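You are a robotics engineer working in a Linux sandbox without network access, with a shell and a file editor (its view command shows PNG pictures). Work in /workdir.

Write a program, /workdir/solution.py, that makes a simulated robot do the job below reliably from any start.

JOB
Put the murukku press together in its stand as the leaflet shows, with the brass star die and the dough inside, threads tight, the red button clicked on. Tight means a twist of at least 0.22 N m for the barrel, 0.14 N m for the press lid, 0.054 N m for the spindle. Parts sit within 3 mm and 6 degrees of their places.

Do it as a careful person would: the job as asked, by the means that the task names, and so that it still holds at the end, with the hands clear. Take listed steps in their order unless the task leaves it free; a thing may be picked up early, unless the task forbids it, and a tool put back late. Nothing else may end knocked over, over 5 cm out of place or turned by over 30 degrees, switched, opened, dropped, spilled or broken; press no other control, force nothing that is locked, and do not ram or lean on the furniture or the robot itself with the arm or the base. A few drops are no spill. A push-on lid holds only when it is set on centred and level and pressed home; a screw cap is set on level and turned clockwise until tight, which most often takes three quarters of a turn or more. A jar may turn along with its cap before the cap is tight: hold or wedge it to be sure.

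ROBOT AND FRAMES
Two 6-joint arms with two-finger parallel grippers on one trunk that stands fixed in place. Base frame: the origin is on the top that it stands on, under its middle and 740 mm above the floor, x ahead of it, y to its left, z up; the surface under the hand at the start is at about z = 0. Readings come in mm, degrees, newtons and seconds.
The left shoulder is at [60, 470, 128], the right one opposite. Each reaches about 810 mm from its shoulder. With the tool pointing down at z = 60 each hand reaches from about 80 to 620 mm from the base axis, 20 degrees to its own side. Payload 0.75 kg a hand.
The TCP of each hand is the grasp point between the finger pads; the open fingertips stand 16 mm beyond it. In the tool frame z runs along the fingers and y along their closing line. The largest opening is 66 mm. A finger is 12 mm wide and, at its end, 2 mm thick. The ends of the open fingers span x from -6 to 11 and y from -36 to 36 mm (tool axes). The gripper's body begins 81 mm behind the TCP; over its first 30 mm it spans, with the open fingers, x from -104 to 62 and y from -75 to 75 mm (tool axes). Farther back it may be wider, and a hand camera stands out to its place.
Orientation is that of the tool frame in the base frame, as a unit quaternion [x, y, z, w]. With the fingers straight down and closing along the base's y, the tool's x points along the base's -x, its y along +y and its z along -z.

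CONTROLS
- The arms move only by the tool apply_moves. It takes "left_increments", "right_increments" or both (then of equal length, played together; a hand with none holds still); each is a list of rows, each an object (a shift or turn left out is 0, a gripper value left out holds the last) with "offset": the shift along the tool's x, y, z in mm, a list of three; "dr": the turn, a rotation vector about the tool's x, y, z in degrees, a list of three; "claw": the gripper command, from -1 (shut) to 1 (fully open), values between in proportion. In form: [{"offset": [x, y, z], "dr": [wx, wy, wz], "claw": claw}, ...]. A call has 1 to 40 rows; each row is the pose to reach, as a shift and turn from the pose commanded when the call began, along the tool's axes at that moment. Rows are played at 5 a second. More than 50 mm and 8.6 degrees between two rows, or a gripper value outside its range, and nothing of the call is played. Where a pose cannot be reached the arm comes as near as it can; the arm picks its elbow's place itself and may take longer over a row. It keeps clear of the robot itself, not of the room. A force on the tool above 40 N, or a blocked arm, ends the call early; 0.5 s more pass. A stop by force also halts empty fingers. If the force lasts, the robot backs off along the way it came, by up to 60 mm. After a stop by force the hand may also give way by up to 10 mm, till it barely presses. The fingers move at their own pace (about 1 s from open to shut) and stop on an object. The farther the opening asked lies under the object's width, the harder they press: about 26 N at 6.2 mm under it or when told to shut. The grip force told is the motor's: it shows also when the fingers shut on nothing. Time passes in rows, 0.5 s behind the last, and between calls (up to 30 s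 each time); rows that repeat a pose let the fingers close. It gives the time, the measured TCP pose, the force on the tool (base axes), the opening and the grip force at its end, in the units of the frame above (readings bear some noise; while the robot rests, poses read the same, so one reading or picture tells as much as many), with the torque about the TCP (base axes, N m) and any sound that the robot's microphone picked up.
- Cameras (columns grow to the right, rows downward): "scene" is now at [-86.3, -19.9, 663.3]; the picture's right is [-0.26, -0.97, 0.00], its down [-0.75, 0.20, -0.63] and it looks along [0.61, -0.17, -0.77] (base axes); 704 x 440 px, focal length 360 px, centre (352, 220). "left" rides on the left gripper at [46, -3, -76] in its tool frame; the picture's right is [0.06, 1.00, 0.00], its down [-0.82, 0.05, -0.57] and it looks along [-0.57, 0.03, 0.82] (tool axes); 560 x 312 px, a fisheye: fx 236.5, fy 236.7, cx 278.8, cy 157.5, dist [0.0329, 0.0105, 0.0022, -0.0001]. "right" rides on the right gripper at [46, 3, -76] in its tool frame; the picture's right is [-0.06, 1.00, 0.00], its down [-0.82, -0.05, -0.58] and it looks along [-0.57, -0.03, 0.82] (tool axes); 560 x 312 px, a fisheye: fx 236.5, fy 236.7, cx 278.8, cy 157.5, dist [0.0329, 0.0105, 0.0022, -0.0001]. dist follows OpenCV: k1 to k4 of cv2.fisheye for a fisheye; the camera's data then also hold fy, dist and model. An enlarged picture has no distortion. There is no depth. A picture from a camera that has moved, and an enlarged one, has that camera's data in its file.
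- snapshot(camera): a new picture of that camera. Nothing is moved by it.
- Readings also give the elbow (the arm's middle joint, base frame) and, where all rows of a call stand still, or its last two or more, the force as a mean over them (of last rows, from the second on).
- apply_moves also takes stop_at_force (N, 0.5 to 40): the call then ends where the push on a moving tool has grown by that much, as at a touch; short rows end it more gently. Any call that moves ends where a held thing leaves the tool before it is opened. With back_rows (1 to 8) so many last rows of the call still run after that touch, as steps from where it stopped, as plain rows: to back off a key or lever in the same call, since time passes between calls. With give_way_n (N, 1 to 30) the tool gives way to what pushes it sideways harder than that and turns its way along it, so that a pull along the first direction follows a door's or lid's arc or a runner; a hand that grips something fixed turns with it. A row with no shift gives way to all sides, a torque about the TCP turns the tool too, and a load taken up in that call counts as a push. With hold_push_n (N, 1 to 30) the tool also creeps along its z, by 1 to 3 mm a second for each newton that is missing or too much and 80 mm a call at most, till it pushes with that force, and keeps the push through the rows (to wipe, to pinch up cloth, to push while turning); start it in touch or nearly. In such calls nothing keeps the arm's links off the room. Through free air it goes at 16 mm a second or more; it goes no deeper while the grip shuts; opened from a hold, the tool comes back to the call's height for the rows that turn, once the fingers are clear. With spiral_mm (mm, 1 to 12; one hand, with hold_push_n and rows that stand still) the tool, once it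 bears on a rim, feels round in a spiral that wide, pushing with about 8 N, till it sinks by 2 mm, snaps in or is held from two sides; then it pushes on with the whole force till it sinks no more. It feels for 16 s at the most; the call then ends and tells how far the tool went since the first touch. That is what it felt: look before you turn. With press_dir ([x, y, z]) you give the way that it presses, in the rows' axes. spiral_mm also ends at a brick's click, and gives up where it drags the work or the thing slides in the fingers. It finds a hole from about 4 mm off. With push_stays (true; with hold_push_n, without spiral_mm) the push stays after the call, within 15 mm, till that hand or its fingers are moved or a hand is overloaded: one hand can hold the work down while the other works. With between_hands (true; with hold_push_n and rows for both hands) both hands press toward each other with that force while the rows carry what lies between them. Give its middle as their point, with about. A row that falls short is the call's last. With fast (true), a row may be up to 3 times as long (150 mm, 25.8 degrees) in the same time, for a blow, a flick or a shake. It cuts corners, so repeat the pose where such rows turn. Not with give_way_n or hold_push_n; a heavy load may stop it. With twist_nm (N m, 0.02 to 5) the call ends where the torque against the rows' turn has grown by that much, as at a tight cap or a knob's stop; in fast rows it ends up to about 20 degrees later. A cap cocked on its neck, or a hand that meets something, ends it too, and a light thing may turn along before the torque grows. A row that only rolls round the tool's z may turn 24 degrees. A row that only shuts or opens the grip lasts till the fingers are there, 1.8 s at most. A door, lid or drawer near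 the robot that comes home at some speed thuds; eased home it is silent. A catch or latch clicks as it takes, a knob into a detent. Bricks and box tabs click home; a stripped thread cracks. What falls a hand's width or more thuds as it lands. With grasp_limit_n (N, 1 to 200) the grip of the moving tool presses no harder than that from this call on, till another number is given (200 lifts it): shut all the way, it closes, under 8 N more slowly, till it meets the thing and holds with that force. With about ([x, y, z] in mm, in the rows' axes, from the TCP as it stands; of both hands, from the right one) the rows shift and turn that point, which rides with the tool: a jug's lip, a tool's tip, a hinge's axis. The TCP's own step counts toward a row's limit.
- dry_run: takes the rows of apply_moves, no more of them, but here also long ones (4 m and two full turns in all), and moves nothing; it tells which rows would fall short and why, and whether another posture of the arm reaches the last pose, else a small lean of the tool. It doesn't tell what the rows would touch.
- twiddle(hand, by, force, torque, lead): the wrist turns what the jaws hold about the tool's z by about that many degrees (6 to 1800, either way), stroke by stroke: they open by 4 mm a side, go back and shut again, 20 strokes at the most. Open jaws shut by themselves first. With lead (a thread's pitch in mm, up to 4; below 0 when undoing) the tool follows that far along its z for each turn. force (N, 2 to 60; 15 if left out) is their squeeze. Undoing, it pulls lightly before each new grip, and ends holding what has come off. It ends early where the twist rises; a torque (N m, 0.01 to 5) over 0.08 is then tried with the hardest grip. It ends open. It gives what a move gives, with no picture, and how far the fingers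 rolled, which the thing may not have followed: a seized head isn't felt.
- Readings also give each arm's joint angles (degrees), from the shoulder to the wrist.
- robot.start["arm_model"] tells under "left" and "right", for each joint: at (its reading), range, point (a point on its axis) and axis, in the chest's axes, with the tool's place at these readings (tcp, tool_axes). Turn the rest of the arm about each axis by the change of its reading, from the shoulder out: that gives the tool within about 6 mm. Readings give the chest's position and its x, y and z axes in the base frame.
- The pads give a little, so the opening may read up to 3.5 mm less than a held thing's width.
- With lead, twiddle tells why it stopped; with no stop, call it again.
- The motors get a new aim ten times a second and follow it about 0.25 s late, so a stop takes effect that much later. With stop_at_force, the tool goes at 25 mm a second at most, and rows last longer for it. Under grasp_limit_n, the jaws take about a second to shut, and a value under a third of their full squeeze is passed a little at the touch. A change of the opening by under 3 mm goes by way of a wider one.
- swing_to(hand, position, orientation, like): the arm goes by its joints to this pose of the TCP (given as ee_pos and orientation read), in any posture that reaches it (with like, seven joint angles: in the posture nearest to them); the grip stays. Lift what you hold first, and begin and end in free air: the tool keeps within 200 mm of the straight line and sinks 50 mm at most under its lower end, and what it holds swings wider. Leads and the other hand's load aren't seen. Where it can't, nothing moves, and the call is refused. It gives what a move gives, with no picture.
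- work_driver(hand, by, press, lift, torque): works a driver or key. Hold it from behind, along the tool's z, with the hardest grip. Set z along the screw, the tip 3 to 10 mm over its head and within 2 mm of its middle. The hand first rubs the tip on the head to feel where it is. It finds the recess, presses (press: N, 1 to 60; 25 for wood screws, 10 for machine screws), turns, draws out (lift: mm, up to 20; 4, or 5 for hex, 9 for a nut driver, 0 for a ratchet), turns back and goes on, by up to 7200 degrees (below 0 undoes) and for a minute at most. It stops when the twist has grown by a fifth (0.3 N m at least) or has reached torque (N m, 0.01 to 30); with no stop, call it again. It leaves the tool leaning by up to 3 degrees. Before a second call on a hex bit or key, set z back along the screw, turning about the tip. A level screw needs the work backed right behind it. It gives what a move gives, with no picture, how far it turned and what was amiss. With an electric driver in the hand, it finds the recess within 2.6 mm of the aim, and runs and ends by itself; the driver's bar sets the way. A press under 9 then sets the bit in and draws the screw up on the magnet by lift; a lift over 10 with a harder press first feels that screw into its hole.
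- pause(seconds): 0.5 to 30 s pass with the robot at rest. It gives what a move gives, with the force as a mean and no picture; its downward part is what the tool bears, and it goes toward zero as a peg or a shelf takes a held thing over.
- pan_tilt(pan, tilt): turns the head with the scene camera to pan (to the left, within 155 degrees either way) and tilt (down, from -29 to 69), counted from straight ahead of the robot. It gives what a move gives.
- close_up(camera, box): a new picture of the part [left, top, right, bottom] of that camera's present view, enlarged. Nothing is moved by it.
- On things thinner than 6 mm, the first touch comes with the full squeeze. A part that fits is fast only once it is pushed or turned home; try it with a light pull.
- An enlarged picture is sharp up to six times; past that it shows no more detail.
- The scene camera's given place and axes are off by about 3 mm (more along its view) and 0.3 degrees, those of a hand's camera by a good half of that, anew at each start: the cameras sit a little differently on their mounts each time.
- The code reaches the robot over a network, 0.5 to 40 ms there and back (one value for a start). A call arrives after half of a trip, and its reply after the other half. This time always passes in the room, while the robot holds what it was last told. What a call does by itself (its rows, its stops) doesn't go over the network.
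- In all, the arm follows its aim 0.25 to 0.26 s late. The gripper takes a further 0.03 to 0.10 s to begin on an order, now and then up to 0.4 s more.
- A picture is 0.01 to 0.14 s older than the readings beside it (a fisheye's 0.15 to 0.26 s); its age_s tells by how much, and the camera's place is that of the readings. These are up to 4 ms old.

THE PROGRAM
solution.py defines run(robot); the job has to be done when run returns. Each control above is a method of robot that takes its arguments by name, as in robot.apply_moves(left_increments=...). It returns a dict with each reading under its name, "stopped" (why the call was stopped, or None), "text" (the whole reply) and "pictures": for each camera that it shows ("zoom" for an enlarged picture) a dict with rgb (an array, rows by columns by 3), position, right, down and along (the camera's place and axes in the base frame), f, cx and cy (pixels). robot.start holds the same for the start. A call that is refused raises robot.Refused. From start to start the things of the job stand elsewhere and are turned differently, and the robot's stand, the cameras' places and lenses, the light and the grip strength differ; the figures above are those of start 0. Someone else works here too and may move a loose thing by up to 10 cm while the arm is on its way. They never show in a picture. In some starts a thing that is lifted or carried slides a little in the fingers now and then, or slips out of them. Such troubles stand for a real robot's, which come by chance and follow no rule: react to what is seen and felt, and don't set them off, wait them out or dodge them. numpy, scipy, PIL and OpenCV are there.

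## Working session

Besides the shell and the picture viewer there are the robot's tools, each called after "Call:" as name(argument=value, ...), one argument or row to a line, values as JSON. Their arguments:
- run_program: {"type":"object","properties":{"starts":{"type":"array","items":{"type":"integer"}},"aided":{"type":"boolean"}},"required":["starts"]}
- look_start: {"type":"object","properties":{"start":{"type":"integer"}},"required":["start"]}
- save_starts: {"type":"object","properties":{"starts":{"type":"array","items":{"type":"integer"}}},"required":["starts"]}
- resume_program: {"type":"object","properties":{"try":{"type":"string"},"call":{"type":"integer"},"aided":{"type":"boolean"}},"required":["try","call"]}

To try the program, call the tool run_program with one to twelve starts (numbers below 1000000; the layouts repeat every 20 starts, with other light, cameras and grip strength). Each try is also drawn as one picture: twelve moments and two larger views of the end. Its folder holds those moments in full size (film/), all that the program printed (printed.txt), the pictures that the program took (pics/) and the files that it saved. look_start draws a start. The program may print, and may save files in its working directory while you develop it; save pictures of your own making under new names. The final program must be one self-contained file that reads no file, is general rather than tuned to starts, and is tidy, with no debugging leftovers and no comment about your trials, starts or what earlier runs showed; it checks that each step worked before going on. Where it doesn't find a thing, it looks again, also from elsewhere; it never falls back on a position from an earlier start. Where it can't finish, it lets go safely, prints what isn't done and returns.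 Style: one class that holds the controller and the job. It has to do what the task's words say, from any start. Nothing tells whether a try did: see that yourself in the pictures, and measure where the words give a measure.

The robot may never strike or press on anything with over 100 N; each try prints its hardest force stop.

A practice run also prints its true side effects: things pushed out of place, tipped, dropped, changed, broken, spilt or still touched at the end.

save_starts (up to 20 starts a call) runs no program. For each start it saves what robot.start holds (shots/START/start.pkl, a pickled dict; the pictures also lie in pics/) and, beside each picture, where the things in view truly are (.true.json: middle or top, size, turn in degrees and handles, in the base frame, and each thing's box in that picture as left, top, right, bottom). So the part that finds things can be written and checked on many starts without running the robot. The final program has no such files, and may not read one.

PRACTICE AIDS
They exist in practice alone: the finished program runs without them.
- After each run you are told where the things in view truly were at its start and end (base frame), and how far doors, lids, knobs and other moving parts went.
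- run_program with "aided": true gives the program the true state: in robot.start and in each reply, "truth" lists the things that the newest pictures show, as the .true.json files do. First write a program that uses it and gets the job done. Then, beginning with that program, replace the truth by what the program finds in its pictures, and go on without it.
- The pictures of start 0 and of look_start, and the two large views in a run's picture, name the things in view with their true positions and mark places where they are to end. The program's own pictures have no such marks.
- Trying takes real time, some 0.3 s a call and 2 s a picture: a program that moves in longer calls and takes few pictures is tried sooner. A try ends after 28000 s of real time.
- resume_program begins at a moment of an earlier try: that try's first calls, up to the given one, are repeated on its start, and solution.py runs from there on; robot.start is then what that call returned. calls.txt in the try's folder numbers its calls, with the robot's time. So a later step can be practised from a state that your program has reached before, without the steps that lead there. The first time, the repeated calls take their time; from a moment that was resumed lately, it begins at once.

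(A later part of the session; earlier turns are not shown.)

```bash
cd /workdir; sed -n 840,1270p press.py
```

```text
            zoom = self.robot.close_up(camera="scene", box=[int(v) for v in frame.ravel()])["pictures"]["zoom"]
            sharp, blurred = (resampled(picture, tile, (width, height)) for picture in (zoom, wide))
            gain = np.median((blurred[::8, ::8] + 1.0) / (sharp[::8, ::8] + 1.0), axis=(0, 1))
            whole["rgb"][row * height:(row + 1) * height, column * width:(column + 1) * width] = np.minimum(sharp * gain, 255)
        return whole

    def survey(self):
        """Find the board, with all that is fixed on it, and the loose parts from the head's camera."""
        for hand in SIDE:
            self.park(hand)
        picture = self.overview()
        self.find_parts(picture, self.find_board(picture))

    def find_board(self, picture):
        """Fit the board and the stand, when they are not yet known, and the camera's true pose, which is returned."""
        camera, known = unknown(camera_pose(picture), (3, 3, 5), 0.3), "board" in self.things
        if known:
            board, stand = (unknown(self.things[name]) for name in ("board", "stand"))
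        else:
            merit, pose = self.spot(picture, camera.pose, "stand", [0])
            if merit < 0.25:
                raise RuntimeError("the stand is not in sight")
            board = unknown(shift(*pose[:3, 3]), (8, 8, 0), (0, 0, 8))
            self.shake_down([picture], [camera], board, {"board": (SHAPES["board"], [board])}, [])
            stand = unknown(board.prior @ turn(2, yaw_of(board.pose) + 30), (6, 6, 0), (0, 0, 1.5))
        bodies = {name: (SHAPES[name], [board, shift(*offset)]) for name, offset in FITTINGS.items()}
        bodies.update(board=(SHAPES["board"], [board]), stand=(SHAPES["stand"], [stand]))
        screens = [(*bodies["leaflet"], 8.0)]
        marks = {name: body for name, body in bodies.items() if name != "leaflet"}
        if fit_edges([picture], [camera], marks, screens, (10, 8, 6, 4, 3, 2, 1.5, 1.5))["board"][0] < 0.5:
            raise RuntimeError("the board is not in sight")
        if not known:
            self.things = {name: product(chain) for name, (_, chain) in bodies.items()}
            self.things.update({"spindle": self.things["holder"], "star die": self.things["pedestal"] @ shift(0, 0, 12)})
        return camera.pose

    def find_parts(self, picture, camera, names=None):
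        """Look for loose parts: where they were last seen, then all over, the plainest first.

        One that is out of sight keeps its last known pose.
        """
        missing = list(names or (name for name in STEPS if name not in self.built))
        before = {name: self.things.pop(name) for name in missing if name in self.things}
        for name, pose in before.items():
            merit, pose = self.refined(picture, camera, name, pose, self.free_pixels(picture, camera))
            if merit > 0.4:
                self.things[name] = pose
                missing.remove(name)
        for toppled, least in ((False, 0.7), (True, 0.3)):
            found = {}
            while missing:
                for name in missing:
                    if name not in found:
                        found[name] = self.spot(picture, camera, name, (0, *STEPS[name].toppled) if toppled else (0,))
                best = max(missing, key=lambda name: found[name][0])
                if found[best][0] < least:
                    break
                self.things[best] = found[best][1]
                missing.remove(best)
                found = {name: (merit, pose) for name, (merit, pose) in found.items()
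                         if pose is None or apart(pose, self.things[best])[0] > 150}
        self.things.update({name: before[name] for name in missing if name in before})

    def search(self, name):
        """Look for a part from the head, then in its place in the press, then from each hand."""
        if name in self.taken_from:
            self.things[name] = self.taken_from.pop(name)
        self.survey()
        if name not in self.things:
            self.things[name] = self.rest(name)
            self.view(self.nearer_hand(), self.things[name], STEPS[name].hover)
            self.sighted(self.nearer_hand(), name, 3)
        for hand, (y, heading) in itertools.product(SIDE, ((250, 45), (400, 0), (120, 90))):
            if name not in self.things:
                self.clear_for(hand)
                self.travel(hand, shift(300, -y * SIDE[hand], 200) @ pointing(heading * SIDE[hand], 0))
                self.look(hand)
                self.find_parts(self.seen, self.pose(hand) @ self.arms[hand].mount, [name])
        if name not in self.things:
            raise RuntimeError(f"the {name} is not in sight")

    def view(self, hand, pose, height):
        """Take a hand to where its camera looks steeply down on a place from well over that height."""
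        outward = np.degrees(np.arctan2(*(pose[:3, 3] - shoulder(hand))[1::-1]))
        self.clear_for(hand)
        self.travel(hand, self.leaned(hand, shift(*pose[:3, 3] + (height + 55) * UP) @ pointing(outward, -10), PINCH))

    def sighted(self, hand, name, loose):
        """Whether a look shows the part about where it is thought to be; if not, that thought is given up."""
        try:
            self.look(hand, name, loose)
        except RuntimeError:
            return False
        return True

    def look_round(self, hand, name, pose):
        """Look for a part near a pose at which the hand's camera has just missed it."""
        camera = self.pose(hand) @ self.arms[hand].mount
        around = pose[:3, 3] + list(itertools.product((-70, 70), (-70, 70), (0, 30)))
        self.find_parts(self.close_picture(hand, camera, around), camera, [name])
        self.dead_ends.append((name, pose))

    def ground(self, points):
        """The height of what lies fixed under each point."""
        heights = np.zeros(len(points))
        for name in ("board", "mat", "pedestal", "stand"):
            if name in self.things:
                local = carry(inv(self.things[name]), points) * [1, 1, 0]
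                for solid in SHAPES[name]:
                    low, high = solid.corners[:, 2].min(), solid.corners[:, 2].max()
                    over = inside([SimpleNamespace(**{**vars(solid), "hole": False})], local + (low + high) / 2 * UP)
                    heights[over] = self.things[name][2, 3] + (low if solid.hole else high)
        return heights if "board" in self.things else heights + BOARD_TOP

    def resting(self, picture, camera, name, attitude, pixel):
        """The pose of a part that rests in that attitude with the middle of its colour seen at the pixel."""
        middle, body = carry(attitude, CORES[name].mean(0)), carry(attitude, np.vstack([SKINS[name], CORES[name]]))
        z = middle[2] - body[:, 2].min() + BOARD_TOP
        for _ in range(3):
            foot = at_height(picture, camera, pixel, z) - middle
            z += (self.ground(body + foot) - (body + foot)[:, 2]).max()
        return shift(*at_height(picture, camera, pixel, z) - middle) @ attitude

    def free_pixels(self, picture, camera):
        """Where a picture is not taken up by things that are already known."""
        free = np.ones(picture["rgb"].shape[:2], np.uint8)
        for name, pose in self.things.items():
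            for solid in SHAPES[name] if name not in ("board", "mat", "pedestal", "stand") else ():
                corners = carry(pose, solid.corners)
                if not solid.hole and (carry(inv(camera), corners)[:, 2] > 20).all():
                    outline = np.clip(outline_of(picture, camera, corners), -1e4, 1e4).astype(np.int32)
                    cv2.fillConvexPoly(free, outline, 0)
        return cv2.erode(free, np.ones((5, 5), np.uint8))

    def spot(self, picture, camera, name, tilts):
        """How well a part is met where it fits the picture best, tipped by one of the tilts, and its pose there."""
        free, size = self.free_pixels(picture, camera), np.ptp(CORES[name], axis=0).max()
        patches = (tint(picture, COLOURS[name]) * free > 0.5).astype(np.uint8)
        _, _, boxes, centres = cv2.connectedComponentsWithStats(cv2.morphologyEx(patches, cv2.MORPH_OPEN, np.ones((3, 3))))
        found = {tilt: [] for tilt in tilts}
        for (left, top, width, height, area), centre in zip(boxes[1:], centres[1:]):
            place = at_height(picture, camera, centre, BOARD_TOP)
            scale = picture["f"] / np.linalg.norm(place - camera[:3, 3])
            if area < 0.04 * (size * scale) ** 2 or max(width, height) > 250 * scale or not 0 < place[0] < 750:
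                continue
            pace = max(3, int(size * scale / 20))
            moves = np.mgrid[left - 2 * pace:left + width + 2 * pace:pace, top - 2 * pace:top + height + 2 * pace:pace]
            moves = moves.reshape(2, -1).T - centre
            for tilt in tilts:
                for attitude in attitudes(name, tilt):
                    pose = self.resting(picture, camera, name, attitude, centre)
                    merit = slide_over(picture, camera, name, pose, moves, free)
                    found[tilt].append((merit.max(), attitude, centre + moves[merit.argmax()]))
        fits = [self.refined(picture, camera, name, self.resting(picture, camera, name, attitude, pixel), free)
                for tilt in tilts for _, attitude, pixel in sorted(found[tilt], key=lambda one: -one[0])[:4]]
        return max(fits, key=lambda one: one[0], default=(0.0, None))

    def refined(self, picture, camera, name, pose, free):
        """A part's pose fitted to the picture, with its merit; unlikely poses and dead ends count less."""
        middle, upright = CORES[name].mean(0), tilt_of(pose) < 3
        link = unknown(pose @ shift(*middle), (4, 4, 0.1), (0, 0, 8)) if upright else unknown(pose @ shift(*middle), 3, 8)
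        bodies = {name: (SHAPES[name], [link, shift(*-middle)])}
        screens = [(SHAPES[other], [place], 1.0) for other, place in self.things.items() if other != "board"]
        met, _ = fit_edges([picture], [camera], bodies, screens, (4, 3, 2, 2, 1.5, 1))[name]
        pose = product(bodies[name][1])
        refuted = sum(other == name and np.abs(carry(place, SKINS[name]).mean(0) - carry(pose, SKINS[name]).mean(0)).max() < 12
                      and place[:3, 2] @ pose[:3, 2] > 0.97 for other, place in self.dead_ends)
        merit = met * slide_over(picture, camera, name, pose, np.zeros((1, 2)), free)[0]
        return merit * (1 if upright else 0.85 if tilt_of(pose) < 105 else 0.55) * 0.6 ** refuted, pose

    # ------------------------------------------------------------ looking with a hand

    def wide_picture(self, camera):
        return dict(self.robot.snapshot(camera=camera)["pictures"][camera])

    def close_picture(self, camera, pose, points):
        """An enlarged picture round the points from a camera that stands at pose."""
        lens = self.lenses[camera]
        height, width = lens["rgb"].shape[:2]
        pixels = np.clip(project(lens, pose, points), 0, [width, height])
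        middle = (pixels.min(0) + pixels.max(0)) / 2
        half = np.maximum((pixels.max(0) - pixels.min(0)) / 2 + 0.03 * lens["f"], 0.1 * lens["f"])
        frame = np.r_[np.maximum(middle - half, 0), np.minimum(middle + half, [width, height])]
        return dict(self.robot.close_up(camera=camera, box=[int(v) for v in frame])["pictures"]["zoom"])

    def calibrate_mount(self, hand):
        """Find how the camera sits on the hand from the outline of its own fingers."""
        arm = self.arms[hand]
        outline = finger_outline(arm.opening)
        picture = self.close_picture(hand, arm.mount, np.array([[3, -45, 10], [3, 45, 10], [-20, 0, -20.0]]))
        edges = visible_edges(picture, arm.mount, outline, np.eye(4))
        found = best_move([(picture, [edges])], arm.mount, np.eye(4), leeway(2.5, 0))
        mount = unknown(arm.mount, 2.0, 0.2)
        mount.pose = inv(found) @ arm.mount
        met, _ = fit_edges([picture], [mount], {"fingers": (outline, [])}, [], (2, 1.5, 1, 1, 0.6, 0.6))["fingers"]
        if met > 0.6:
            arm.mount = mount.pose
        return met > 0.6

    def look(self, hand, focus=None, loose=0.0, wide=True, slid=0.6):
        """Find the hand's true pose, that of the focus and that of the held part from the hand's camera.

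        The focus may be loose mm off its known place, the held part slid mm off its known grip.
        """
        self.calm(hand)
        arm, tool = self.arms[hand], self.belief(hand)
        eye = [tool, arm.mount]
        bodies = {name: (SHAPES[name], self.loose_pose(name, loose if name == focus else None))
                  for name in self.things if name != "leaflet"}
        screens = [(SHAPES["leaflet"], [self.things["leaflet"]], 8.0), (fingers(arm.opening), [tool], 1.2)]
        load = [(SHAPES[arm.held], [tool, arm.grip], 1.0 + slid)] if arm.held else []
        pictures = []
        if wide:
            pictures.append(self.wide_picture(hand))
            self.shake_down(pictures, eye, tool, bodies, screens + load)
            fit_edges(pictures, eye, bodies, screens + load, (4, 3, 2, 2))
        if focus:
            subject = carry(self.things[focus], self.telling_points(focus))
            if arm.held:
                subject = np.vstack([subject, carry(tool.pose @ arm.grip, self.telling_points(arm.held, True))])
            pictures.append(self.close_picture(hand, product(eye), subject))
        press = [(*body, 0.0) for name, body in bodies.items() if name in self.built]
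        if arm.held:
            held = self.fit_grip(hand, pictures[-1], tool, screens + press, slid)
            load = [(*held[arm.held], 1.0)]
        if focus and loose:
            self.shake_down(pictures[-1:], eye, bodies[focus][1][0], {focus: bodies[focus]}, screens + load + press)
        elif focus:
            self.shake_down(pictures, eye, tool, bodies, screens + load)
        if arm.held:
            bodies.update(held)
        met = fit_edges(pictures, eye, bodies, screens, (2, 1.5, 1.2, 1, 0.8, 0.6, 0.6))
        self.seen = pictures[-1]
        if focus in STEPS and focus not in self.built and met[focus][0] < STEPS[focus].match:
            del self.things[focus]
            raise RuntimeError(f"the {focus} is not where it was")
        if focus in self.built and met[focus][0] < 0.4 and met[focus][1] > 100:
            raise RuntimeError(f"the {focus} is not seen in its place")
        if arm.held and met[arm.held][0] < 0.5:
            raise RuntimeError(f"the {arm.held} has shifted in the fingers")
        self.learn(hand, tool)
        if focus and loose:
            self.things[focus] = product(bodies[focus][1])
        if arm.held:
            arm.grip = product(held[arm.held][1][1:])

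    def fit_grip(self, hand, picture, tool, screens, slid):
        """The held part as a body to be fitted; a wider slide counts only where it meets the picture clearly better."""
        arm, best = self.arms[hand], (-1.0, None)
        for mm in (slid, 3.0, 8.0):
            pinch = unknown(shift(*PINCH), (mm, 0.4, mm), 0.5 + mm * np.array([1, 2, 1]))
            chain = [tool.pose, pinch, shift(*-PINCH) @ arm.grip]
            eye, body = [tool.pose @ arm.mount], {arm.held: (SHAPES[arm.held], chain)}
            self.shake_down([picture], eye, pinch, body, screens)
            met, _ = fit_edges([picture], eye, body, screens, (1.5, 1, 0.6))[arm.held]
            if met > best[0] + 0.15:
                best = met, {arm.held: (SHAPES[arm.held], [tool, *chain[1:]])}
            if best[0] > 0.75:
                break
        return best[1]

    @staticmethod
    def shake_down(pictures, eye, link, bodies, screens):
        """Search one unknown link, in the eye's chain or in the bodies', over all its leeway."""
        camera, poses = product(eye), {name: product(chain) for name, (_, chain) in bodies.items()}
        blinds = [(shape, product(chain), margin) for shape, chain, margin in screens]
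        views = [(picture, [visible_edges(picture, camera, shape, poses[name], blinds + [
            (bodies[other][0], poses[other], -0.15) for other in bodies if other != name], spacing=7.0)
            for name, (shape, _) in bodies.items()]) for picture in pictures]
        chain = eye if link is eye[0] else next(iter(bodies.values()))[1]
        frame = product(chain[:[id(one) for one in chain].index(id(link)) + 1])
        move = best_move(views, camera, frame, 1.3 * link.spread)
        link.pose = link.pose @ inv(frame) @ (inv(move) if chain is eye else move) @ frame

    def loose_pose(self, name, loose):
        """A thing's pose as a chain to be fitted; without loose it serves as a landmark."""
        pose, middle = self.things[name], SKINS[name].mean(0) * [0, 0, 1]
        if loose:
            spin = 2 * loose if name in ("cup", "crank") else 0
            return [unknown(pose @ shift(*middle), loose, (1.5 * loose, 1.5 * loose, spin)), shift(*-middle)]
        if loose == 0 or name in self.built:
            return [unknown(pose, 0.2, (0.1, 0.1, 0.5))]
        if tilt_of(pose) > 1:
            return [unknown(pose, 1.5, 3)]
        return [unknown(pose, (1, 1, 0.1), (0, 0, 0.2 if name == "board" else 2))]

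    @staticmethod
    def telling_points(name, held=False):
        """The part of a thing that a close look should take in."""
        points = SKINS[name]
        if name == "stand":
            return points[points[:, 2] > 20]
        if name == "crank":
            return points[points[:, 0] < 30] if held else points
        return points if held else points[points[:, 2] > points[:, 2].max() - 40]

    def find_flats(self, hand):
        """Find how the spindle's hexagon is turned, in the picture just taken or else from another side."""
        for _ in range(4):
            shape, spin = SHAPES["spindle"], unknown(np.eye(4), 0.2, (0, 0, 18))
            spindle, tool = self.things["spindle"], self.pose(hand)
            eye, bodies = [tool @ self.arms[hand].mount], {"flats": (shape[3:5], [spindle, spin])}
            screens = [(shape[5:], [spindle], 0.3), (fingers(self.arms[hand].opening), [tool], 1.2)]
            self.shake_down([self.seen], eye, spin, bodies, screens)
            if fit_edges([self.seen], eye, bodies, screens, (0.6, 0.4, 0.4, 0.3))["flats"][0] > 0.8:
                self.things["spindle"] = spindle @ turn(2, yaw_of(spin.pose))
                return
            self.roll(hand, 25)
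            self.look(hand, "spindle")
        raise RuntimeError("the spindle's hexagon is not seen")

    # ------------------------------------------------------------ planning

    def strain(self, hand, pose):
        """What a pose costs the arm; infinite where it is out of reach."""
        joints = self.reading(hand, pose)
        room = np.minimum(joints - JOINT_LOW, JOINT_HIGH - joints)
        if room.min() < 0:
            return np.inf
        return np.maximum(1 - room / [10, 10, 15, 80, 10, 50], 0).sum() + (joints[3] / 60) ** 2 + (joints[5] / 150) ** 2

    def floor(self, points):
        """The height of the board or the table under each point, erring on the high side."""
        if "board" not in self.things:
            return np.full(len(points), BOARD_TOP)
        return BOARD_TOP * inside(SHAPES["board"], carry(inv(self.things["board"]), points) * [1, 1, 0] - UP, 6.0)

    @staticmethod
    def obstacles(things):
        return np.vstack([np.zeros((0, 3))] + [carry(pose, SKINS[name]) for name, pose in things.items()
                                               if name not in ("board", "mat")])

    def clearance(self, hand, pose, opening, points, load=None):
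        """Roughly the gap in mm from the hand, with its forearm and its load, to the points and the floor."""
        forearm = link_frames(hand, joints_for(hand, pose))[3]
        parts = [(solid, pose) for solid in fingers(round(opening)) + PALM] + [(FOREARM, forearm)]
        if load:
            parts.append((WRAPS[load[0]], pose @ load[1]))
        gap = 30.0
        for k, (solid, frame) in enumerate(parts):
            corners = carry(frame, solid.corners)
            near = points[((points > corners.min(0) - 30) & (points < corners.max(0) + 30)).all(1)]
            if len(near):
                gap = min(gap, (carry(inv(frame), near) @ solid.planes[:, :3].T + solid.planes[:, 3]).max(1).min())
            if corners[:, 2].min() < BOARD_TOP + 35:
                height = (corners[:, 2] - self.floor(corners)).min()
                gap = min(gap, 4 * height + 10 if k < 2 else height - 3)
        return gap

    def raised(self, hand, pose, z):
        """The pose lifted to at least z, and drawn in as far as the reach demands."""
        pose = shift(0, 0, max(z - pose[2, 3], 0)) @ pose
        inward = shoulder(hand) - (pose[:3, 3] - 200 * pose[:3, 2])
        inward = shift(*(5 * inward[:2] / np.linalg.norm(inward[:2])))
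        for _ in range(60):
            if self.reading(hand, pose)[2] > JOINT_LOW[2]:
                break
            pose = inward @ pose
        return pose

    def leaned(self, hand, pose, point):
        """The pose leaned away from the shoulder about a point of the tool, as far as the reach demands."""
        pivot = carry(pose, point)
        outward = np.degrees(np.arctan2(*(pivot - shoulder(hand))[1::-1]))
        nudge = shift(*pivot) @ turn(2, outward) @ turn(1, -0.5) @ turn(2, -outward) @ shift(*-pivot)
        for _ in range(60):
            if self.reading(hand, pose)[2] > JOINT_LOW[2] - 4:
                break
            pose = nudge @ pose
        return pose

    def travel(self, hand, goal, opening=None):
        """Go to the goal on the lowest arc that clears everything."""
        arm, start, points = self.arms[hand], self.pose(hand), self.obstacles(self.things)
        load = (arm.held, arm.grip) if arm.held else None
        width, best = max(arm.opening, opening or 0), (-np.inf, None)
        for z in np.arange(min(start[2, 3], goal[2, 3], 390), 400, 25):
            ends = [joints_for(hand, self.raised(hand, pose, z)) for pose in (start, goal)]
            count = 2 + int(np.abs(ends[1] - ends[0]) @ LEVER / 45)
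            arc = [tool_pose(hand, joints) for joints in np.linspace(*ends, count)]
            gap = min(self.clearance(hand, pose, width, points, load) for pose in arc)
            if gap > best[0] + 1:
                best = gap, arc
            if gap >= 20:
                break
        self.move(hand, *best[1], goal, opening=opening)

    def cheapest(self, hand, name, choices, opening, sweep=0.0):
        """Of (tool pose, part pose) choices for gripping or releasing, the cheapest: its cost and its index.

        The arm has to be able to turn the part by sweep degrees to either side.
        """
        others = self.obstacles({other: pose for other, pose in self.things.items() if other != name})
        strains = [self.strain(hand, tool) for tool, _ in choices]
        best = np.inf, None
        for k in np.argsort(strains):
            if strains[k] >= best[0]:
                break
            tool, place = choices[k]
            backed, points = tool @ shift(0, 0, -45), np.vstack([others, carry(place, SKINS[name])])
            swept = [place @ shift(0, 0, 35) @ turn(2, angle) @ inv(place) @ tool for angle in (-sweep, sweep) if angle]
            cost = max(self.strain(hand, pose) for pose in (tool, backed, shift(0, 0, 25) @ tool, *swept))
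            if cost < best[0]:
                gap = min(self.clearance(hand, pose, opening, points) for pose in (tool, backed))
                if gap > 1:
                    best = min(best, (cost + 3 * max(1 - gap / 12, 0), k), key=lambda one: one[0])
        return best

    def plan_carry(self, name, source, places, grasp, pitches):
        """The cheapest way for one hand to take a part from source to one of the places."""
        best, opening = SimpleNamespace(cost=np.inf), self.gape(grasp.width)
        tips = np.vstack([finger.corners[:4] for finger in fingers(round(opening))])
        spare = min(3.0, grasp.site[2, 3] / 3)
        for pitch, hand in itertools.product(sorted(pitches, key=lambda pitch: abs(pitch - 10)), SIDE):
            slant = (abs(pitch - 10) / 25) ** 2
            for sides in [[side] for side in grasp.sides] if len(grasp.sides) < 3 or grasp.site[0, 3] else [grasp.sides]:
                if slant >= best.cost:
                    break
                tools = [source @ grasp.site @ pointing(side, pitch) @ shift(*-PINCH) for side in sides]
                lows = [(carry(tool, tips)[:, 2] - self.floor(carry(tool, tips))).min() for tool in tools]
                tools = [shift(0, 0, np.clip(spare - low, 0, 7)) @ tool for tool, low in zip(tools, lows)]
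                taking, k = self.cheapest(hand, name, [(tool, source) for tool in tools], opening)
                if slant + taking < best.cost:
                    grip = inv(tools[k]) @ source
                    setting, k = self.cheapest(hand, name, [(place @ inv(grip), place) for place in places], opening - 8,
                                               FIRST_TURN / 2 * (name == "spindle"))
                    if slant + taking + setting < best.cost:
                        best = SimpleNamespace(cost=slant + taking + setting, hand=hand, grip=grip, place=places[k],
                                               width=grasp.width)
        return best
```

```bash
cd /workdir; sed -n 1270,1700p press.py
```

```text
    @staticmethod
    def gape(width):
        return min(width + 22, 66)

    def rest(self, name):
        """Where a part lies when it has been put in, before it is screwed down."""
        frame = self.things["stand"] @ shift(0, 0, STEPS[name].rest)
        return frame @ turn(2, yaw_of(inv(frame) @ self.things["spindle"])) if name == "crank" else frame

    def places_aside(self, name):
        """Poses for a part on a free patch of the board, as near to both arms as there is one."""
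        if name == "spindle":
            return [self.things["holder"] @ shift(0, 0, 28) @ turn(2, yaw) for yaw in ANY]
        others = {other: pose for other, pose in self.things.items() if other != name}
        points = np.vstack([self.obstacles(others), carry(self.things["mat"], SKINS["mat"])])
        spots = carry(self.things["board"], np.mgrid[-160:100:20, -300:300:20, 0:1].reshape(3, -1).T)
        room = np.array([np.linalg.norm((points - spot)[:, :2], axis=1).min() for spot in spots])
        room[self.ground(spots) > BOARD_TOP + 1] = 0
        far = np.max([np.linalg.norm(spots - shoulder(hand), axis=1) for hand in SIDE], axis=0)
        spot = spots[np.argmin(far + 8 * np.maximum(75 - room, 0))]
        centre = shift(-32 if name == "crank" else 0)
        return [shift(*spot) @ turn(2, yaw) @ centre for yaw in ANY]

    def foot_inward(self, pose):
        """The barrel's ends look alike; when it lies, the one that is nearer to the stand is tried as its foot."""
        return min(pose, pose @ shift(0, 0, 95) @ turn(0, 180), key=lambda one: apart(one, self.things["stand"])[0])

    def plan_bringing(self, name):
        """The plan that takes a part to its place; where that is awkward, one that first stands it up elsewhere."""
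        if name == "barrel" and tilt_of(self.things[name]) > 45:
            self.things[name], self.guessed = self.foot_inward(self.things[name]), True
        how, source = STEPS[name], self.things[name]
        places = [self.rest(name) @ shift(0, 0, how.hover) @ turn(2, yaw) for yaw in how.turns]
        pitches = range(0, how.steepest + 1, 10)
        plan = self.plan_carry(name, source, places, how.grasp, pitches)
        if plan.cost > 7:
            aside = self.places_aside(name)
            if name == "crank":
                costs = np.array([self.plan_carry(name, place, places, how.grasp, pitches).cost for place in aside[::2]])
                aside = [place for place, cost in zip(aside[::2], costs) if cost <= costs.min() + 1.5]
            relays = [self.plan_carry(name, source, aside, grasp, range(-60, 61, 10)) for grasp in (how.righting, how.grasp) if grasp]
            relay = min(relays, key=lambda one: one.cost)
            if relay.cost < np.inf and (plan.cost == np.inf or apart(source, relay.place)[0] > 80):
                return relay, False
        if plan.cost == np.inf:
            self.dead_ends.append((name, self.things.pop(name)))
            raise RuntimeError(f"there is no way to grip the {name}")
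        return plan, True

    # ------------------------------------------------------------ handling

    def park(self, hand):
        if not self.arms[hand].parked:
            self.travel(hand, shift(300, -480 * SIDE[hand], 240) @ pointing(0, 10), opening=None if self.arms[hand].held else 66)
            self.arms[hand].parked = True

    def clear_for(self, hand):
        self.park(next(other for other in SIDE if other != hand))

    def nearer_hand(self):
        return min(SIDE, key=lambda hand: np.linalg.norm(self.things["stand"][:3, 3] - shoulder(hand)))

    def take(self, name, plan):
        """Pick a part up, going by sight."""
        hand, arm, was = plan.hand, self.arms[plan.hand], self.things[name]
        site = carry(inv(plan.grip), PINCH)

        def grasp(back):
            change = self.things[name] @ inv(was)
            tool = (change if tilt_of(change) > 6 else turn(2, yaw_of(change))) @ was @ inv(plan.grip)
            return shift(*carry(self.things[name], site) - carry(tool, PINCH)) @ tool @ shift(0, 0, -back)

        between_fingers = carry(plan.grip, SKINS[name])
        depth = PINCH[2] - between_fingers[np.abs(between_fingers[:, 0] - PINCH[0]) < 25, 2].min()
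        self.clear_for(hand)
        self.travel(hand, grasp(depth + 45), opening=self.gape(plan.width))
        if not self.sighted(hand, name, 3):
            self.look_round(hand, name, was)
            raise RuntimeError(f"the {name} is not where it was")
        self.move(hand, grasp(depth + 14), speed=15)
        self.look(hand, name, loose=1.5 * (tilt_of(was) > 3), wide=False)
        for _ in range(5):
            self.move(hand, grasp(0), speed=8)
            self.look(hand, name, wide=False)
            if np.abs(carry(inv(self.pose(hand)) @ grasp(0), PINCH) - PINCH).max() < 1.6:
                break
        if depth < 0:
            self.bear(hand, 2)
        self.jaws(hand, 0, grasp_limit_n=STEPS[name].squeeze)
        if not -4.5 < arm.opening - plan.width < 2.5:
            raise RuntimeError(f"the fingers missed the {name}")
        self.taken_from[name] = self.things.pop(name)
        arm.held, arm.width, arm.grip = name, arm.opening, inv(self.pose(hand)) @ self.taken_from[name]
        arm.grip = shift(0, -carry(arm.grip, site)[1], 0) @ arm.grip
        self.move(hand, self.leaned(hand, shift(0, 0, 35) @ self.pose(hand), PINCH), speed=12)

    def bring(self, hand, place, onto):
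        """Carry the held part to a little over a place, and see how it lies in the fingers."""
        tool = place @ inv(self.arms[hand].grip)
        self.travel(hand, self.raised(hand, tool, tool[2, 3] + 22))
        self.look(hand, onto, slid=2)

    def held_miss(self, hand, onto, goal):
        """How far the held part's foot is seen to lie beside and above the goal."""
        self.look(hand, onto, wide=onto is None)
        miss = (self.pose(hand) @ self.arms[hand].grip - goal)[:3, 3]
        return np.hypot(*miss[:2]), miss[2]

    def aim(self, hand, onto, goal, within=1.2, tries=3):
        """Bring the held part to the goal by sight; tells whether it got there."""
        arm = self.arms[hand]
        for _ in range(tries):
            self.move(hand, goal @ inv(arm.grip), speed=8)
            self.settle(hand, goal @ inv(arm.grip), arm.grip[:3, 3], within=0.7 * within, tries=5)
            beside, above = self.held_miss(hand, onto, goal)
            if beside < within and abs(above) < 2.5:
                return True
        return False

    def feed(self, hand, onto, place, hover, down, sunk, within=2.0):
        """Lower the held part into an opening, and try again from above while it lands on the rim."""
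        arm = self.arms[hand]
        for _ in range(16):
            self.aim(hand, onto, shift(0, 0, hover) @ place, tries=2)
            self.move(hand, shift(0, 0, down) @ place @ inv(arm.grip), speed=max(3, (hover - down) / 6), touch=True)
            if down < 5:
                self.bear(hand, 2)
            beside, above = self.held_miss(hand, onto, place)
            if arm.held in self.fast or (above < sunk and beside < within):
                return
        raise RuntimeError(f"the {arm.held} does not go into the {onto}")

    def let_go(self, hand, lands=None):
        """Open the fingers and draw back; a held part is taken to land at that height."""
        arm = self.arms[hand]
        if (np.abs(arm.slack) > STICTION + 0.3).any():
            self.bear(hand, 0)
        if arm.held:
            pose = self.things[arm.held] = self.pose(hand) @ arm.grip
            pose[2, 3] = pose[2, 3] if lands is None else lands
            del self.taken_from[arm.held]
        arm.held = None
        self.jaws(hand, min(arm.opening + 15, 66))
        self.move(hand, self.leaned(hand, self.pose(hand) @ shift(0, 0, -45), PINCH), speed=12)

    def set_aside(self, hand, place=None):
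        """Stand the held part up on the board, or in its holder."""
        arm = self.arms[hand]
        name = arm.held
        if place is None:
            places = self.places_aside(name)
            _, k = self.cheapest(hand, name, [(place @ inv(arm.grip), place) for place in places], arm.opening + 14)
            place = places[k or 0]
        if name == "spindle":
            self.bring(hand, place, "holder")
            self.feed(hand, "holder", shift(0, 0, -28) @ place, 28, 10, 18, 3.0)
        else:
            self.bring(hand, place, None)
            self.move(hand, shift(0, 0, 5) @ place @ inv(arm.grip), speed=8)
            self.look(hand)
            self.move(hand, shift(0, 0, -2) @ place @ inv(arm.grip), speed=3, touch=True)
            self.bear(hand, 2)
        self.let_go(hand, BOARD_TOP if name == "spindle" else place[2, 3])
        self.look(hand, name, loose=3)

    def turn_barrel_over(self):
        """Take the barrel out and lay it down with its top toward the stand, so that this end is tried next."""
        lying = [place @ shift(0, 47.5, 24) @ turn(0, 90) for place in self.places_aside("barrel")[::2]]
        places = [place @ turn(2, spin) for place in lying for spin in ANY
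                  if (place - self.things["stand"])[:3, 3] @ place[:3, 2] < -80]
        plan = self.plan_carry("barrel", self.things["barrel"], places, STEPS["barrel"].righting, range(-60, 61, 10))
        if plan.cost == np.inf:
            raise RuntimeError("there is no way to turn the barrel over")
        self.take("barrel", plan)
        self.set_aside(plan.hand, plan.place)

    # ------------------------------------------------------------ the steps

    def put_in(self, name):
        """Carry a part to its place in the press and leave it there; returns the hand that did."""
        how = STEPS[name]
        for _ in range(3):
            plan, direct = self.plan_bringing(name)
            self.take(name, plan)
            if direct:
                break
            self.set_aside(plan.hand, plan.place)
        else:
            raise RuntimeError(f"the {name} does not get within reach")
        hand, place = plan.hand, shift(0, 0, -how.hover) @ plan.place
        self.bring(hand, plan.place, how.onto)
        if name == "spindle":
            place = self.thread_start(hand, place)
        if name == "star die":
            self.hold_over_cup(hand, plan.place)
        else:
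            self.feed(hand, how.onto, place, how.hover, how.down, how.sunk, 3.5 if name in ("dough", "piston") else 2.0)
        if name == "spindle":
            self.start_thread(hand, place)
        elif name == "crank":
            self.seat_crank(hand, place)
        elif name == "button":
            self.click_button(hand, place)
        self.let_go(hand, place[2, 3])
        return hand

    def hold_over_cup(self, hand, place):
        """Hold the die in the middle of the cup's mouth, with the fingertips just clear of the rim."""
        arm = self.arms[hand]
        tips = carry(place @ inv(arm.grip), fingers(arm.opening)[0].corners[:4])[:, 2].min()
        rim = self.things["cup"][2, 3] + 24
        if not self.aim(hand, "cup", shift(0, 0, max(rim + 2 - tips, -3)) @ place, 1.0, 8):
            raise RuntimeError("the die does not come to lie over the cup")

    def thread_start(self, hand, place):
        """The spindle's place, turned back so that the first turn from there lies best within the arm's reach."""
        def elbow(start):
            return min(self.reading(hand, start @ turn(2, -angle) @ inv(self.arms[hand].grip))[2]
                       for angle in (0, FIRST_TURN))

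        return max((place @ turn(2, FIRST_TURN / 2 + more) for more in range(-16, 17, 4)), key=elbow)

    def start_thread(self, hand, place):
        """Turn the spindle in, bearing down on it, so that it stands by itself."""
        arm = self.arms[hand]
        now = self.pose(hand) @ arm.grip
        foot = shift(*place[:2, 3], now[2, 3])
        steps = [self.reading(hand, foot @ turn(2, yaw_of(now) - angle) @ inv(arm.grip))
                 for angle in np.linspace(0, FIRST_TURN, 30)]
        self.fast.add("spindle")
        self.play(hand, [self.leaning(hand, joints, 2) for joints in steps[:1] + [
            joints for joints in steps if joints[2] > JOINT_LOW[2] - 4]], touch=True)
        self.bear(hand, 2)

    def seat_crank(self, hand, place):
        """Let the crank sink slowly onto the spindle's hexagon, circling and rocking a little, and push it home."""
        arm = self.arms[hand]
        for tried in range(16):
            self.aim(hand, "spindle", shift(0, 0, 15) @ place, 1.0, 2)
            radius, rock = 0.7 + 0.2 * (tried % 4), 3 + 2 * (tried // 4)
            goals = [shift(radius * np.cos(k), radius * np.sin(k), 14 - k / 6) @ place @ turn(2, rock * np.sin(0.37 * k))
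                     for k in range(36)]
            self.play(hand, [self.reading(hand, goal @ inv(arm.grip)) for goal in goals], touch=True)
            self.bear(hand, 2)
            beside, above = self.held_miss(hand, "spindle", place)
            if beside < 3 and above < 9.5:
                self.move(hand, place @ inv(arm.grip), speed=3, touch=True)
                for force in (3, 5, 7):
                    self.bear(hand, force)
                    if self.held_miss(hand, "spindle", place)[1] < 2:
                        return
        raise RuntimeError("the crank does not go onto the hexagon")

    def click_button(self, hand, place):
        """Press the button down on its pin till it clicks."""
        for force in (3, 5, 7, 9, 11, 13, 15):
            if "button" in self.fast:
                return
            self.bear(hand, force)
        if self.held_miss(hand, "spindle", place)[1] > 1.5:
            raise RuntimeError("the button does not click on")

    def over(self, hand, name, roll, back=0.0):
        """The tool's pose for turning a threaded part, upright as far as the reach allows."""
        how = THREADS[name]
        point = self.things[name][:3, 3] + (how.height + back) * UP
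        outward = np.degrees(np.arctan2(*(point - shoulder(hand))[1::-1]))
        tool = shift(*point) @ pointing(outward, 0) @ shift(0, 0, -how.depth)
        return self.leaned(hand, tool, how.depth * UP) @ turn(2, roll)

    def screw(self, name):
        """Screw a part down stroke by stroke till it is tight; returns the hand that did."""
        how, hand = THREADS[name], self.nearer_hand()
        arm, clear = self.arms[hand], SKINS[name][:, 2].max() - how.height - how.depth + 32
        self.things[name] = self.seat(name)
        self.clear_for(hand)
        self.travel(hand, self.over(hand, name, 0, clear), opening=how.opening)
        self.look(hand, name)
        self.move(hand, self.over(hand, name, 0, clear / 2), speed=10)
        self.look(hand, name, wide=False)
        self.move(hand, self.over(hand, name, 0), speed=8)
        twists = [0.0]
        for _ in range(int(1.5 * how.travel / how.pitch) + 6):
            self.roll(hand, -150 - self.rolled(hand))
            for _ in range(4):
                self.look(hand, name, wide=False)
                if self.settle(hand, self.over(hand, name, -150), how.depth * UP, 1.6, 3.0, 0):
                    break
                self.settle(hand, self.over(hand, name, -150), how.depth * UP, 0.9, 2.5, 4)
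            self.jaws(hand, 0, grasp_limit_n=200)
            self.fast.add(name)
            twists.append(self.stroke(hand, name, twists[-1] > RUN_HOME))
            self.jaws(hand, how.opening)
            slips = min(sum(twist > RUN_HOME for twist in twists[:-1]), 3)
            tight = twists[-1] > how.tight - 0.02 * slips
            if tight:
                self.turned[name] = 360 * how.travel / how.pitch
            self.things[name] = self.seat(name)
            if tight:
                break
        self.move(hand, self.over(hand, name, self.rolled(hand), clear), speed=10)
        self.roll(hand, -self.rolled(hand))
        if not tight:
            self.turned[name] = 0.0
            self.things[name] = self.seat(name) @ shift(0, 0, -how.travel / 2)
            if self.sighted(hand, name, 4):
                sunk = -self.miss(name)[2]
                if sunk < 2 or (name == "barrel" and self.guessed):
                    self.fast.discard(name)
                else:
                    self.turned[name] = 360 * sunk / how.pitch
            raise RuntimeError(f"the {name} does not get tight")
        return hand

    def stroke(self, hand, name, home):
        """Turn the gripped part on till it runs home, then add twist by small steps; returns the most twist read.

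        The steps end where the hand wanders, as it does when the fingers slip round.
        """
        how, arm, start, twist = THREADS[name], self.arms[hand], self.rolled(hand), 0.0
        if arm.opening < 10:
            raise RuntimeError(f"the fingers missed the {name}")
        if home or self.roll(hand, 140 - start, 8.0, twist_nm=how.stop):
            before = self.pose(hand)
            for _ in range(20):
                self.send(hand, [{"dr": [0, 0, 0.8]}] * 3)
                twist = max(twist, -tool_pose(hand, arm.joints)[:3, 2] @ self.reply[hand + "_torque"])
                if twist > how.tight or np.hypot(*(self.pose(hand) - before)[:2, 3]) > 3:
                    break
        self.turned[name] += self.rolled(hand) - start
        return twist

    def miss(self, name):
        """How far the middle of a part, as last seen, lies off its place in the press."""
        middle = SKINS[name].mean(0) * [0, 0, 1]
        return carry(self.things[name], middle) - carry(self.seat(name), middle)

    def sits(self, name):
        miss = self.miss(name)
        return np.hypot(*miss[:2]) < 3.5 and -8 < miss[2] < 3.5 and tilt_of(self.things[name]) < STEPS[name].lean

    def seat(self, name):
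        """Where a part should be by now, going by how far it has been screwed down."""
        how = THREADS.get(name)
        return self.rest(name) @ shift(0, 0, -min(how.pitch * self.turned[name] / 360, how.travel) if how else 0)

    def seated(self, name):
        """The pose of a part in its place, turned as it was last seen."""
        return self.seat(name) @ turn(2, yaw_of(inv(self.seat(name)) @ self.things[name]))

    def check(self, hand, name):
        """See that a part sits in its place, at need with a second look from farther off."""
        expected = self.seated(name)
        for again in (False, True):
            self.things[name] = expected
            if again:
                self.move(hand, self.leaned(hand, shift(0, 0, 25) @ self.pose(hand) @ shift(-20), PINCH), speed=12)
            if self.sighted(hand, name, 2) and self.sits(name):
                return
        raise RuntimeError(f"the {name} does not sit right")

    def fit(self, name):
        """Do the leaflet's step for one part."""
        if name not in self.things:
            self.search(name)
        if np.hypot(*self.miss(name)[:2]) > 25:
            self.fast.discard(name)
            self.turned[name] = 0.0
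        if name not in self.fast and not self.sits(name):
            self.check(self.put_in(name), name)
        if name == "barrel" and self.guessed and name not in self.fast and self.miss(name)[2] < -3.5:
            self.turn_barrel_over()
            raise RuntimeError("the barrel was upside down")
        if name in THREADS:
            hand = self.screw(name)
            self.check(hand, name)
        self.things[name] = self.seated(name)
        if name == "spindle":
            self.find_flats(hand)
        self.built.append(name)

    def recover(self):
        """After a trouble, put down what is still held and get the hands clear."""
        for hand, arm in self.arms.items():
            if arm.held and arm.held not in self.fast:
                self.move(hand, self.leaned(hand, shift(0, 0, 30) @ self.pose(hand), PINCH), speed=10)
                self.set_aside(hand)
            elif not arm.parked:
                self.let_go(hand)

    def attempt(self, action, *arguments):
        """Do something, over again after each trouble; tells whether it got done."""
        for tried in range(8):
            try:
                if tried:
                    self.recover()
                action(*arguments)
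                return True
            except (RuntimeError, ValueError, LookupError, self.robot.Refused) as trouble:
                print(trouble)
        return False

    def prepare(self):
        for hand in SIDE:
            self.park(hand)
            self.calibrate_mount(hand)
        self.survey()
        for hand in SIDE:
            self.look(hand)

    def finish(self):
        self.recover()
        for hand in SIDE:
            self.park(hand)

    def run(self):
        if self.attempt(self.prepare):
            for name in STEPS:
                if not self.attempt(self.fit, name):
                    break
        self.attempt(self.finish)
        left = [name for name in STEPS if name not in self.built]
        print("Not done: " + ", ".join(left) if left else "The press is put together.")


def run(robot):
    PressAssembler(robot).run()
```

```bash
cd /workdir; cat dev/hooks.py; cat dev/sol_dev.py; cat dev/calls.py; cat dev/sh.py
```

```text
"""development helpers: overlays, logging, truth"""
import sys,time,pickle,json; sys.path.insert(0,'/workdir')
import numpy as np, cv2, press
from press import *
from PIL import Image
np.set_printoptions(precision=1,suppress=True,linewidth=200)
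NAME={'die cup':'cup','dough roll':'dough','press crank':'crank','press lid':'lid','end button':'button','iron stand':'stand','press board':'board'}
def overlay(picture,eye,bodies,screens):
    cam=product(eye);img=picture['rgb'].copy();poses={n:product(c) for n,(s,c) in bodies.items()}
    for k,(n,(s,c)) in enumerate(bodies.items()):
        oth=[(bodies[o][0],poses[o],-.15) for o in bodies if o!=n]+[(a,product(b),m) for a,b,m in screens]
        P,D=visible_edges(picture,cam,s,poses[n],oth,spacing=6)
        for u in project(picture,cam,P):cv2.circle(img,(int(u[0]*16),int(u[1]*16)),12,(0,255,255) if len(c)>1 else (255,0,255),-1,cv2.LINE_AA,4)
    return img
STATE={'n':0,'save':True,'last':None}
_fit=press.fit_edges
def fit_logged(pictures,eye,bodies,screens,reaches):
    out=_fit(pictures,eye,bodies,screens,reaches);STATE['last']=(pictures,eye,bodies,screens);STATE['met']=out;return out
press.fit_edges=fit_logged
def dump(tag=''):
    pictures,eye,bodies,screens=STATE['last'];STATE['n']+=1
    for k,p in enumerate(pictures):
        Image.fromarray(overlay(p,eye,bodies,screens)).save(f"v{STATE['n']:03d}{'abc'[k]}.jpg",quality=92)
    pickle.dump(([{a:b for a,b in p.items() if isinstance(a,str) and a not in('smooth','colours','tints')} for p in pictures],product(eye),{n:product(c) for n,(s,c) in bodies.items()},[(s,product(c),m) for s,c,m in screens]),open(f"v{STATE['n']:03d}.pkl",'wb'))
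    return STATE['n']
def things_from_truth(tr):
    out={}
    for t in tr:
        n=NAME.get(t['name'],t['name']);P=shift(t['centre'][0],t['centre'][1],t['foot_top_z'][0])@turn(2,t['yaw'])
        if n=='crank':P=P@shift(-31.8)
        if n=='leaflet':P=shift(t['centre'][0],t['centre'][1],12)
        if n=='board':
            P=shift(t['centre'][0]-65,t['centre'][1],12);out['mat']=P@shift(-100,-150);out['holder']=P@shift(20,-250);out['leaflet']=P@shift(233,200)
        out[n]=P
    return out
def fmt(P): return f"[{P[0,3]:.1f} {P[1,3]:.1f} {P[2,3]:.1f}] tilt {np.degrees(P[0,2]):.1f},{np.degrees(P[1,2]):.1f} yaw {yaw_of(P):.0f}"
def sheet(ims,cols,name='tmp/a.png',scale=1):
    ims=[np.array(Image.open(i).convert('RGB')) if isinstance(i,str) else i for i in ims]
    h=max(i.shape[0] for i in ims);w=max(i.shape[1] for i in ims);W=np.zeros((h*-(-len(ims)//cols),w*cols,3),np.uint8)
    for k,i in enumerate(ims):W[k//cols*h:k//cols*h+i.shape[0],k%cols*w:k%cols*w+i.shape[1]]=i
    if scale!=1:W=cv2.resize(W,None,fx=scale,fy=scale,interpolation=cv2.INTER_AREA)
    Image.fromarray(W).save('/workdir/'+name)

import os
LOOKS=sys.stdout
if '/workdir'!=os.getcwd():sys.stdout=open('log.txt','w',buffering=1);LOOKS=open('looks.txt','w')
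class GiveUp(BaseException):pass
MOTION=[]
class Counter:
    def __init__(s,robot):s.r=robot;s.n=0;s.start=robot.start;s.Refused=robot.Refused;s.truth={t['name']:t for t in robot.start.get('truth',[])};s.log=open('replies.txt','w')
    def __getattr__(s,k):
        f=getattr(s.r,k)
        def g(**kw):
            s.n+=1;r=f(**kw)
            for t in r.get('truth') or []:s.truth[t['name']]=t
            if k in('apply_moves','pause'):MOTION.append((s.n,k,kw,{a:b for a,b in r.items() if a not in('pictures','truth','text')},'short' in r['text'],dict(STATE.get('play') or {})));STATE['play']=None
            if k not in('snapshot','close_up'):print(s.n,k,{a:(len(b) if 'incr' in a else b) for a,b in kw.items()},r['text'],file=s.log,flush=True)
            return r
        return g
import re as _re
START=int((_re.findall(r'start(\d+)',os.getcwd()) or [-1])[0])
DROPS={46:['star die','piston'],48:['cup','crank'],49:['lid','button'],52:['dough','spindle']}.get(START,[])
LIMIT=[12,2100];LENIENT=["dough","star die","piston"]
RNAME={v:k for k,v in NAME.items()}
import traceback
class Dev(PressAssembler):
    """logs what the job does"""
    def __init__(self,robot):
        super().__init__(Counter(robot));print('start',START);self.t0=time.process_time()
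    def true(self,n):
        t=self.robot.truth.get(RNAME.get(n,n));return f"T{t['centre'][:2]} z{t['foot_top_z']} y{t['yaw']:.0f} t{t['tilt']}" if t else ''
    def say(self,*a):print(f"c{self.robot.n} t{self.reply['time']:.0f} v{STATE['n']}",*a,flush=True)
    def extra(self):
        t=self.reply['text'].split('\n');k=[i for i,l in enumerate(t) if l.startswith('head pan')]
        k=k[0] if k else len(t)
        return ' '.join([l[:70] for l in t[:k] if not l.startswith(('left_','right_','chest','time'))][1:]+[l[:70] for l in t[k+1:]])
    def brief(self,h,tag,*names):
        r=self.reply;arm=self.arms[h]
        self.say(tag,f"F{r[h+'_wrist_force']} Mz{r[h+'_torque'][2]} w{r[h+'_gripper_width']}",fmt(self.pose(h)@arm.grip) if arm.held else fmt(self.pose(h)@shift(*PINCH)@turn(1,180)),self.extra(),*[n+':'+self.true(n) for n in names])
    def look(self,hand,focus=None,*a,**k):
        H0=self.pose(hand);arm=self.arms[hand];held=arm.held
        try:return super().look(hand,focus,*a,**k)
        finally:
            H0=self.H0;H=self.pose(hand);met=STATE['met'];rest=[(m,c) for n,(m,c) in met.items() if n not in(focus,held)]
            print(f"v{dump()} c{self.robot.n} {hand[0]} {focus} dH {H[:3,3]-H0[:3,3]} {apart(H,H0)[1]:.1f}d",' '.join(f'{n}:{m:.2f}/{c}' for n,(m,c) in met.items() if n in(focus,held)),
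              'rest %.2f'%(sum(m*c for m,c in rest)/(1+sum(c for m,c in rest))),('held '+fmt(H@arm.grip) if held else (fmt(self.things[focus]) if focus in self.things else '')),self.true(held or focus),self.calmed,file=LOOKS,flush=True)
    def overview(self):
        p=super().overview();STATE['n']+=1;Image.fromarray(p['rgb']).save(f"v{STATE['n']:03d}s.jpg",quality=90);pickle.dump(p,open(f"v{STATE['n']:03d}s.pkl",'wb'));return p
    def survey(self,*a,**k):
        super().survey(*a,**k);self.say('survey',f'cpu {time.process_time()-self.t0:.0f}','stand',fmt(self.things['stand']),self.true('stand'),*[f"| {n} {fmt(self.things[n]) if tilt_of(self.things[n])>1 else self.things[n][:3,3].round()}" if n in self.things else f'| {n} NONE' for n in STEPS if n not in self.built])
    def plan_bringing(self,name,*a,**k):
        plan,direct=super().plan_bringing(name,*a,**k)
        self.say('PLAN',name,'direct' if direct else 'RELAY',f'{plan.cost:.2f}',plan.hand,joints_for(plan.hand,plan.place@inv(plan.grip)).round(),'pitch',round(180-tilt_of(plan.grip)));return plan,direct
    def take(self,name,plan):
        super().take(name,plan);self.brief(plan.hand,'took',name)
    def bring(self,hand,place,onto):
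        arm=self.arms[hand]
        if arm.held in DROPS:
            DROPS.remove(arm.held);now=self.pose(hand);d=(place-now)[:3,3]*[1,1,0];d=d/np.linalg.norm(d)
            self.move(hand,self.raised(hand,shift(*(30*d+[0,0,60]))@now,0));w=arm.width;arm.width=0
            self.move(hand,self.raised(hand,shift(*(80*d+[0,0,70]))@now,0),speed=25,opening=w+8);self.jaws(hand,0);arm.width=w;self.say('INJECTED DROP',arm.held,self.reply['text'][-60:])
        super().bring(hand,place,onto)
    def held_miss(self,hand,*a,**k):
        r=super().held_miss(hand,*a,**k);print('    miss %.1f %.1f'%r[:2],file=LOOKS);return r
    def feed(self,hand,*a,**k):
        try:super().feed(hand,*a,**k)
        finally:self.brief(hand,'fed',self.arms[hand].held)
    def play(self,hand,steps,opening=None,touch=False):
        a=self.arms[hand];STATE['play']=dict(steps=np.array(steps),touch=touch,slack=a.slack.copy(),held=a.held);super().play(hand,steps,opening,touch)
    def bear(self,hand,force):
        super().bear(hand,force)
        if self.arms[hand].held in('crank','button','spindle'):self.brief(hand,f'  bear {force}')
    def stroke(self,hand,name,home):
        n=self.robot.n;r=super().stroke(hand,name,home);self.brief(hand,f'  stroke {self.turned[name]:.0f} {r:.2f}/{self.robot.n-n}',name);return r
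    def start_thread(self,hand,place):
        a=self.arms[hand].joints.round()
        try:super().start_thread(hand,place)
        finally:self.robot.snapshot(camera=hand);self.say('TWIST',a,self.arms[hand].joints.round(),self.true('spindle'))
    def check(self,hand,name,*a,**k):
        try:super().check(hand,name,*a,**k)
        finally:self.say('CHECK',name,(self.miss(name),round(tilt_of(self.things[name]),1)) if name in self.things else None,self.true(name))
    def calm(self,hand):
        P=self.pose(hand);n=self.robot.n;super().calm(hand);self.calmed=f'calm{self.robot.n-n}:{apart(P,self.pose(hand))[0]:.1f}';self.H0=self.pose(hand)
    def aim(self,hand,onto,goal,*a,**k):
        print('   aim',file=LOOKS);return super().aim(hand,onto,goal,*a,**k)
    def fit(self,name):
        try:super().fit(name)
        except Exception as e:
            self.say('TROUBLE',repr(e)[:200],[f'{f.name}:{f.lineno}' for f in traceback.extract_tb(e.__traceback__) if 'press' in f.filename]);raise
    def find_flats(self,hand):
        try:super().find_flats(hand)
        finally:dump();self.say('FLATS','%.2f'%STATE['met'].get('flats',[0])[0],'%.1f'%(yaw_of(self.things['spindle'])%60),self.true('spindle'))
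    def look_round(self,hand,name,pose):
        super().look_round(hand,name,pose);self.say('look_round',name,fmt(self.things[name]) if name in self.things else None,self.true(name))
    def attempt(self,action,*a):
        try:return super().attempt(action,*a)
        except GiveUp:return False
    def recover(self):
        self.troubles=getattr(self,'troubles',0)+1
        if (self.troubles>LIMIT[0] or self.reply['time']>LIMIT[1]) and len(self.built)<10:raise GiveUp
        self.say('recover',[(a.held,a.opening) for a in self.arms.values()]);super().recover()
    def run(self):
        try:super().run()
        except BaseException:traceback.print_exc(file=sys.stdout);raise
        finally:pickle.dump(MOTION,open('motion.pkl','wb'));self.say('END cpu %.0f'%(time.process_time()-self.t0))
import sys; sys.path.insert(0,'/workdir/dev')
from hooks import *
def run(robot):
    Dev(robot).run()
import re,sys
run,hand,a,b=sys.argv[1],sys.argv[2],int(sys.argv[3]),int(sys.argv[4])
t=open(f'/workdir/runs/{run}/replies.txt').read()
parts=re.split(r'\n(?=\d+ (?:apply_moves|pause|pan_tilt))',t)
for p in parts:
    n=int(p.split()[0])
    if a<=n<=b:
        L=p.split('\n');g=lambda k:next((l.split(': ',1)[1] for l in L if l.startswith(hand+'_'+k)),'')
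        head=re.sub(r"apply_moves |'|_increments|time: ",'',L[0])
        print(head[:70],g('ee_pos'),'F',g('wrist_force'),'w',g('gripper_width'),g('grip_force'),g('joint angles'),[l[:40] for l in L if l.startswith(('heard','stop'))] or '')
import sys,glob; sys.path.insert(0,'/workdir/dev')
from hooks import *
d=glob.glob(f'/workdir/runs/{sys.argv[1]}*')[0] if '_' not in sys.argv[1] else '/workdir/runs/'+sys.argv[1].replace('_','_start')
cols=int(sys.argv[2]);sc=float(sys.argv[3]);fs=[]
for a in sys.argv[4:]:
    fs+=sorted(glob.glob(f'{d}/v{int(a):03d}?.jpg'))[-1:] if a.isdigit() else sorted(glob.glob(f'{d}/{a}'))
sheet(fs,cols,scale=sc)
```

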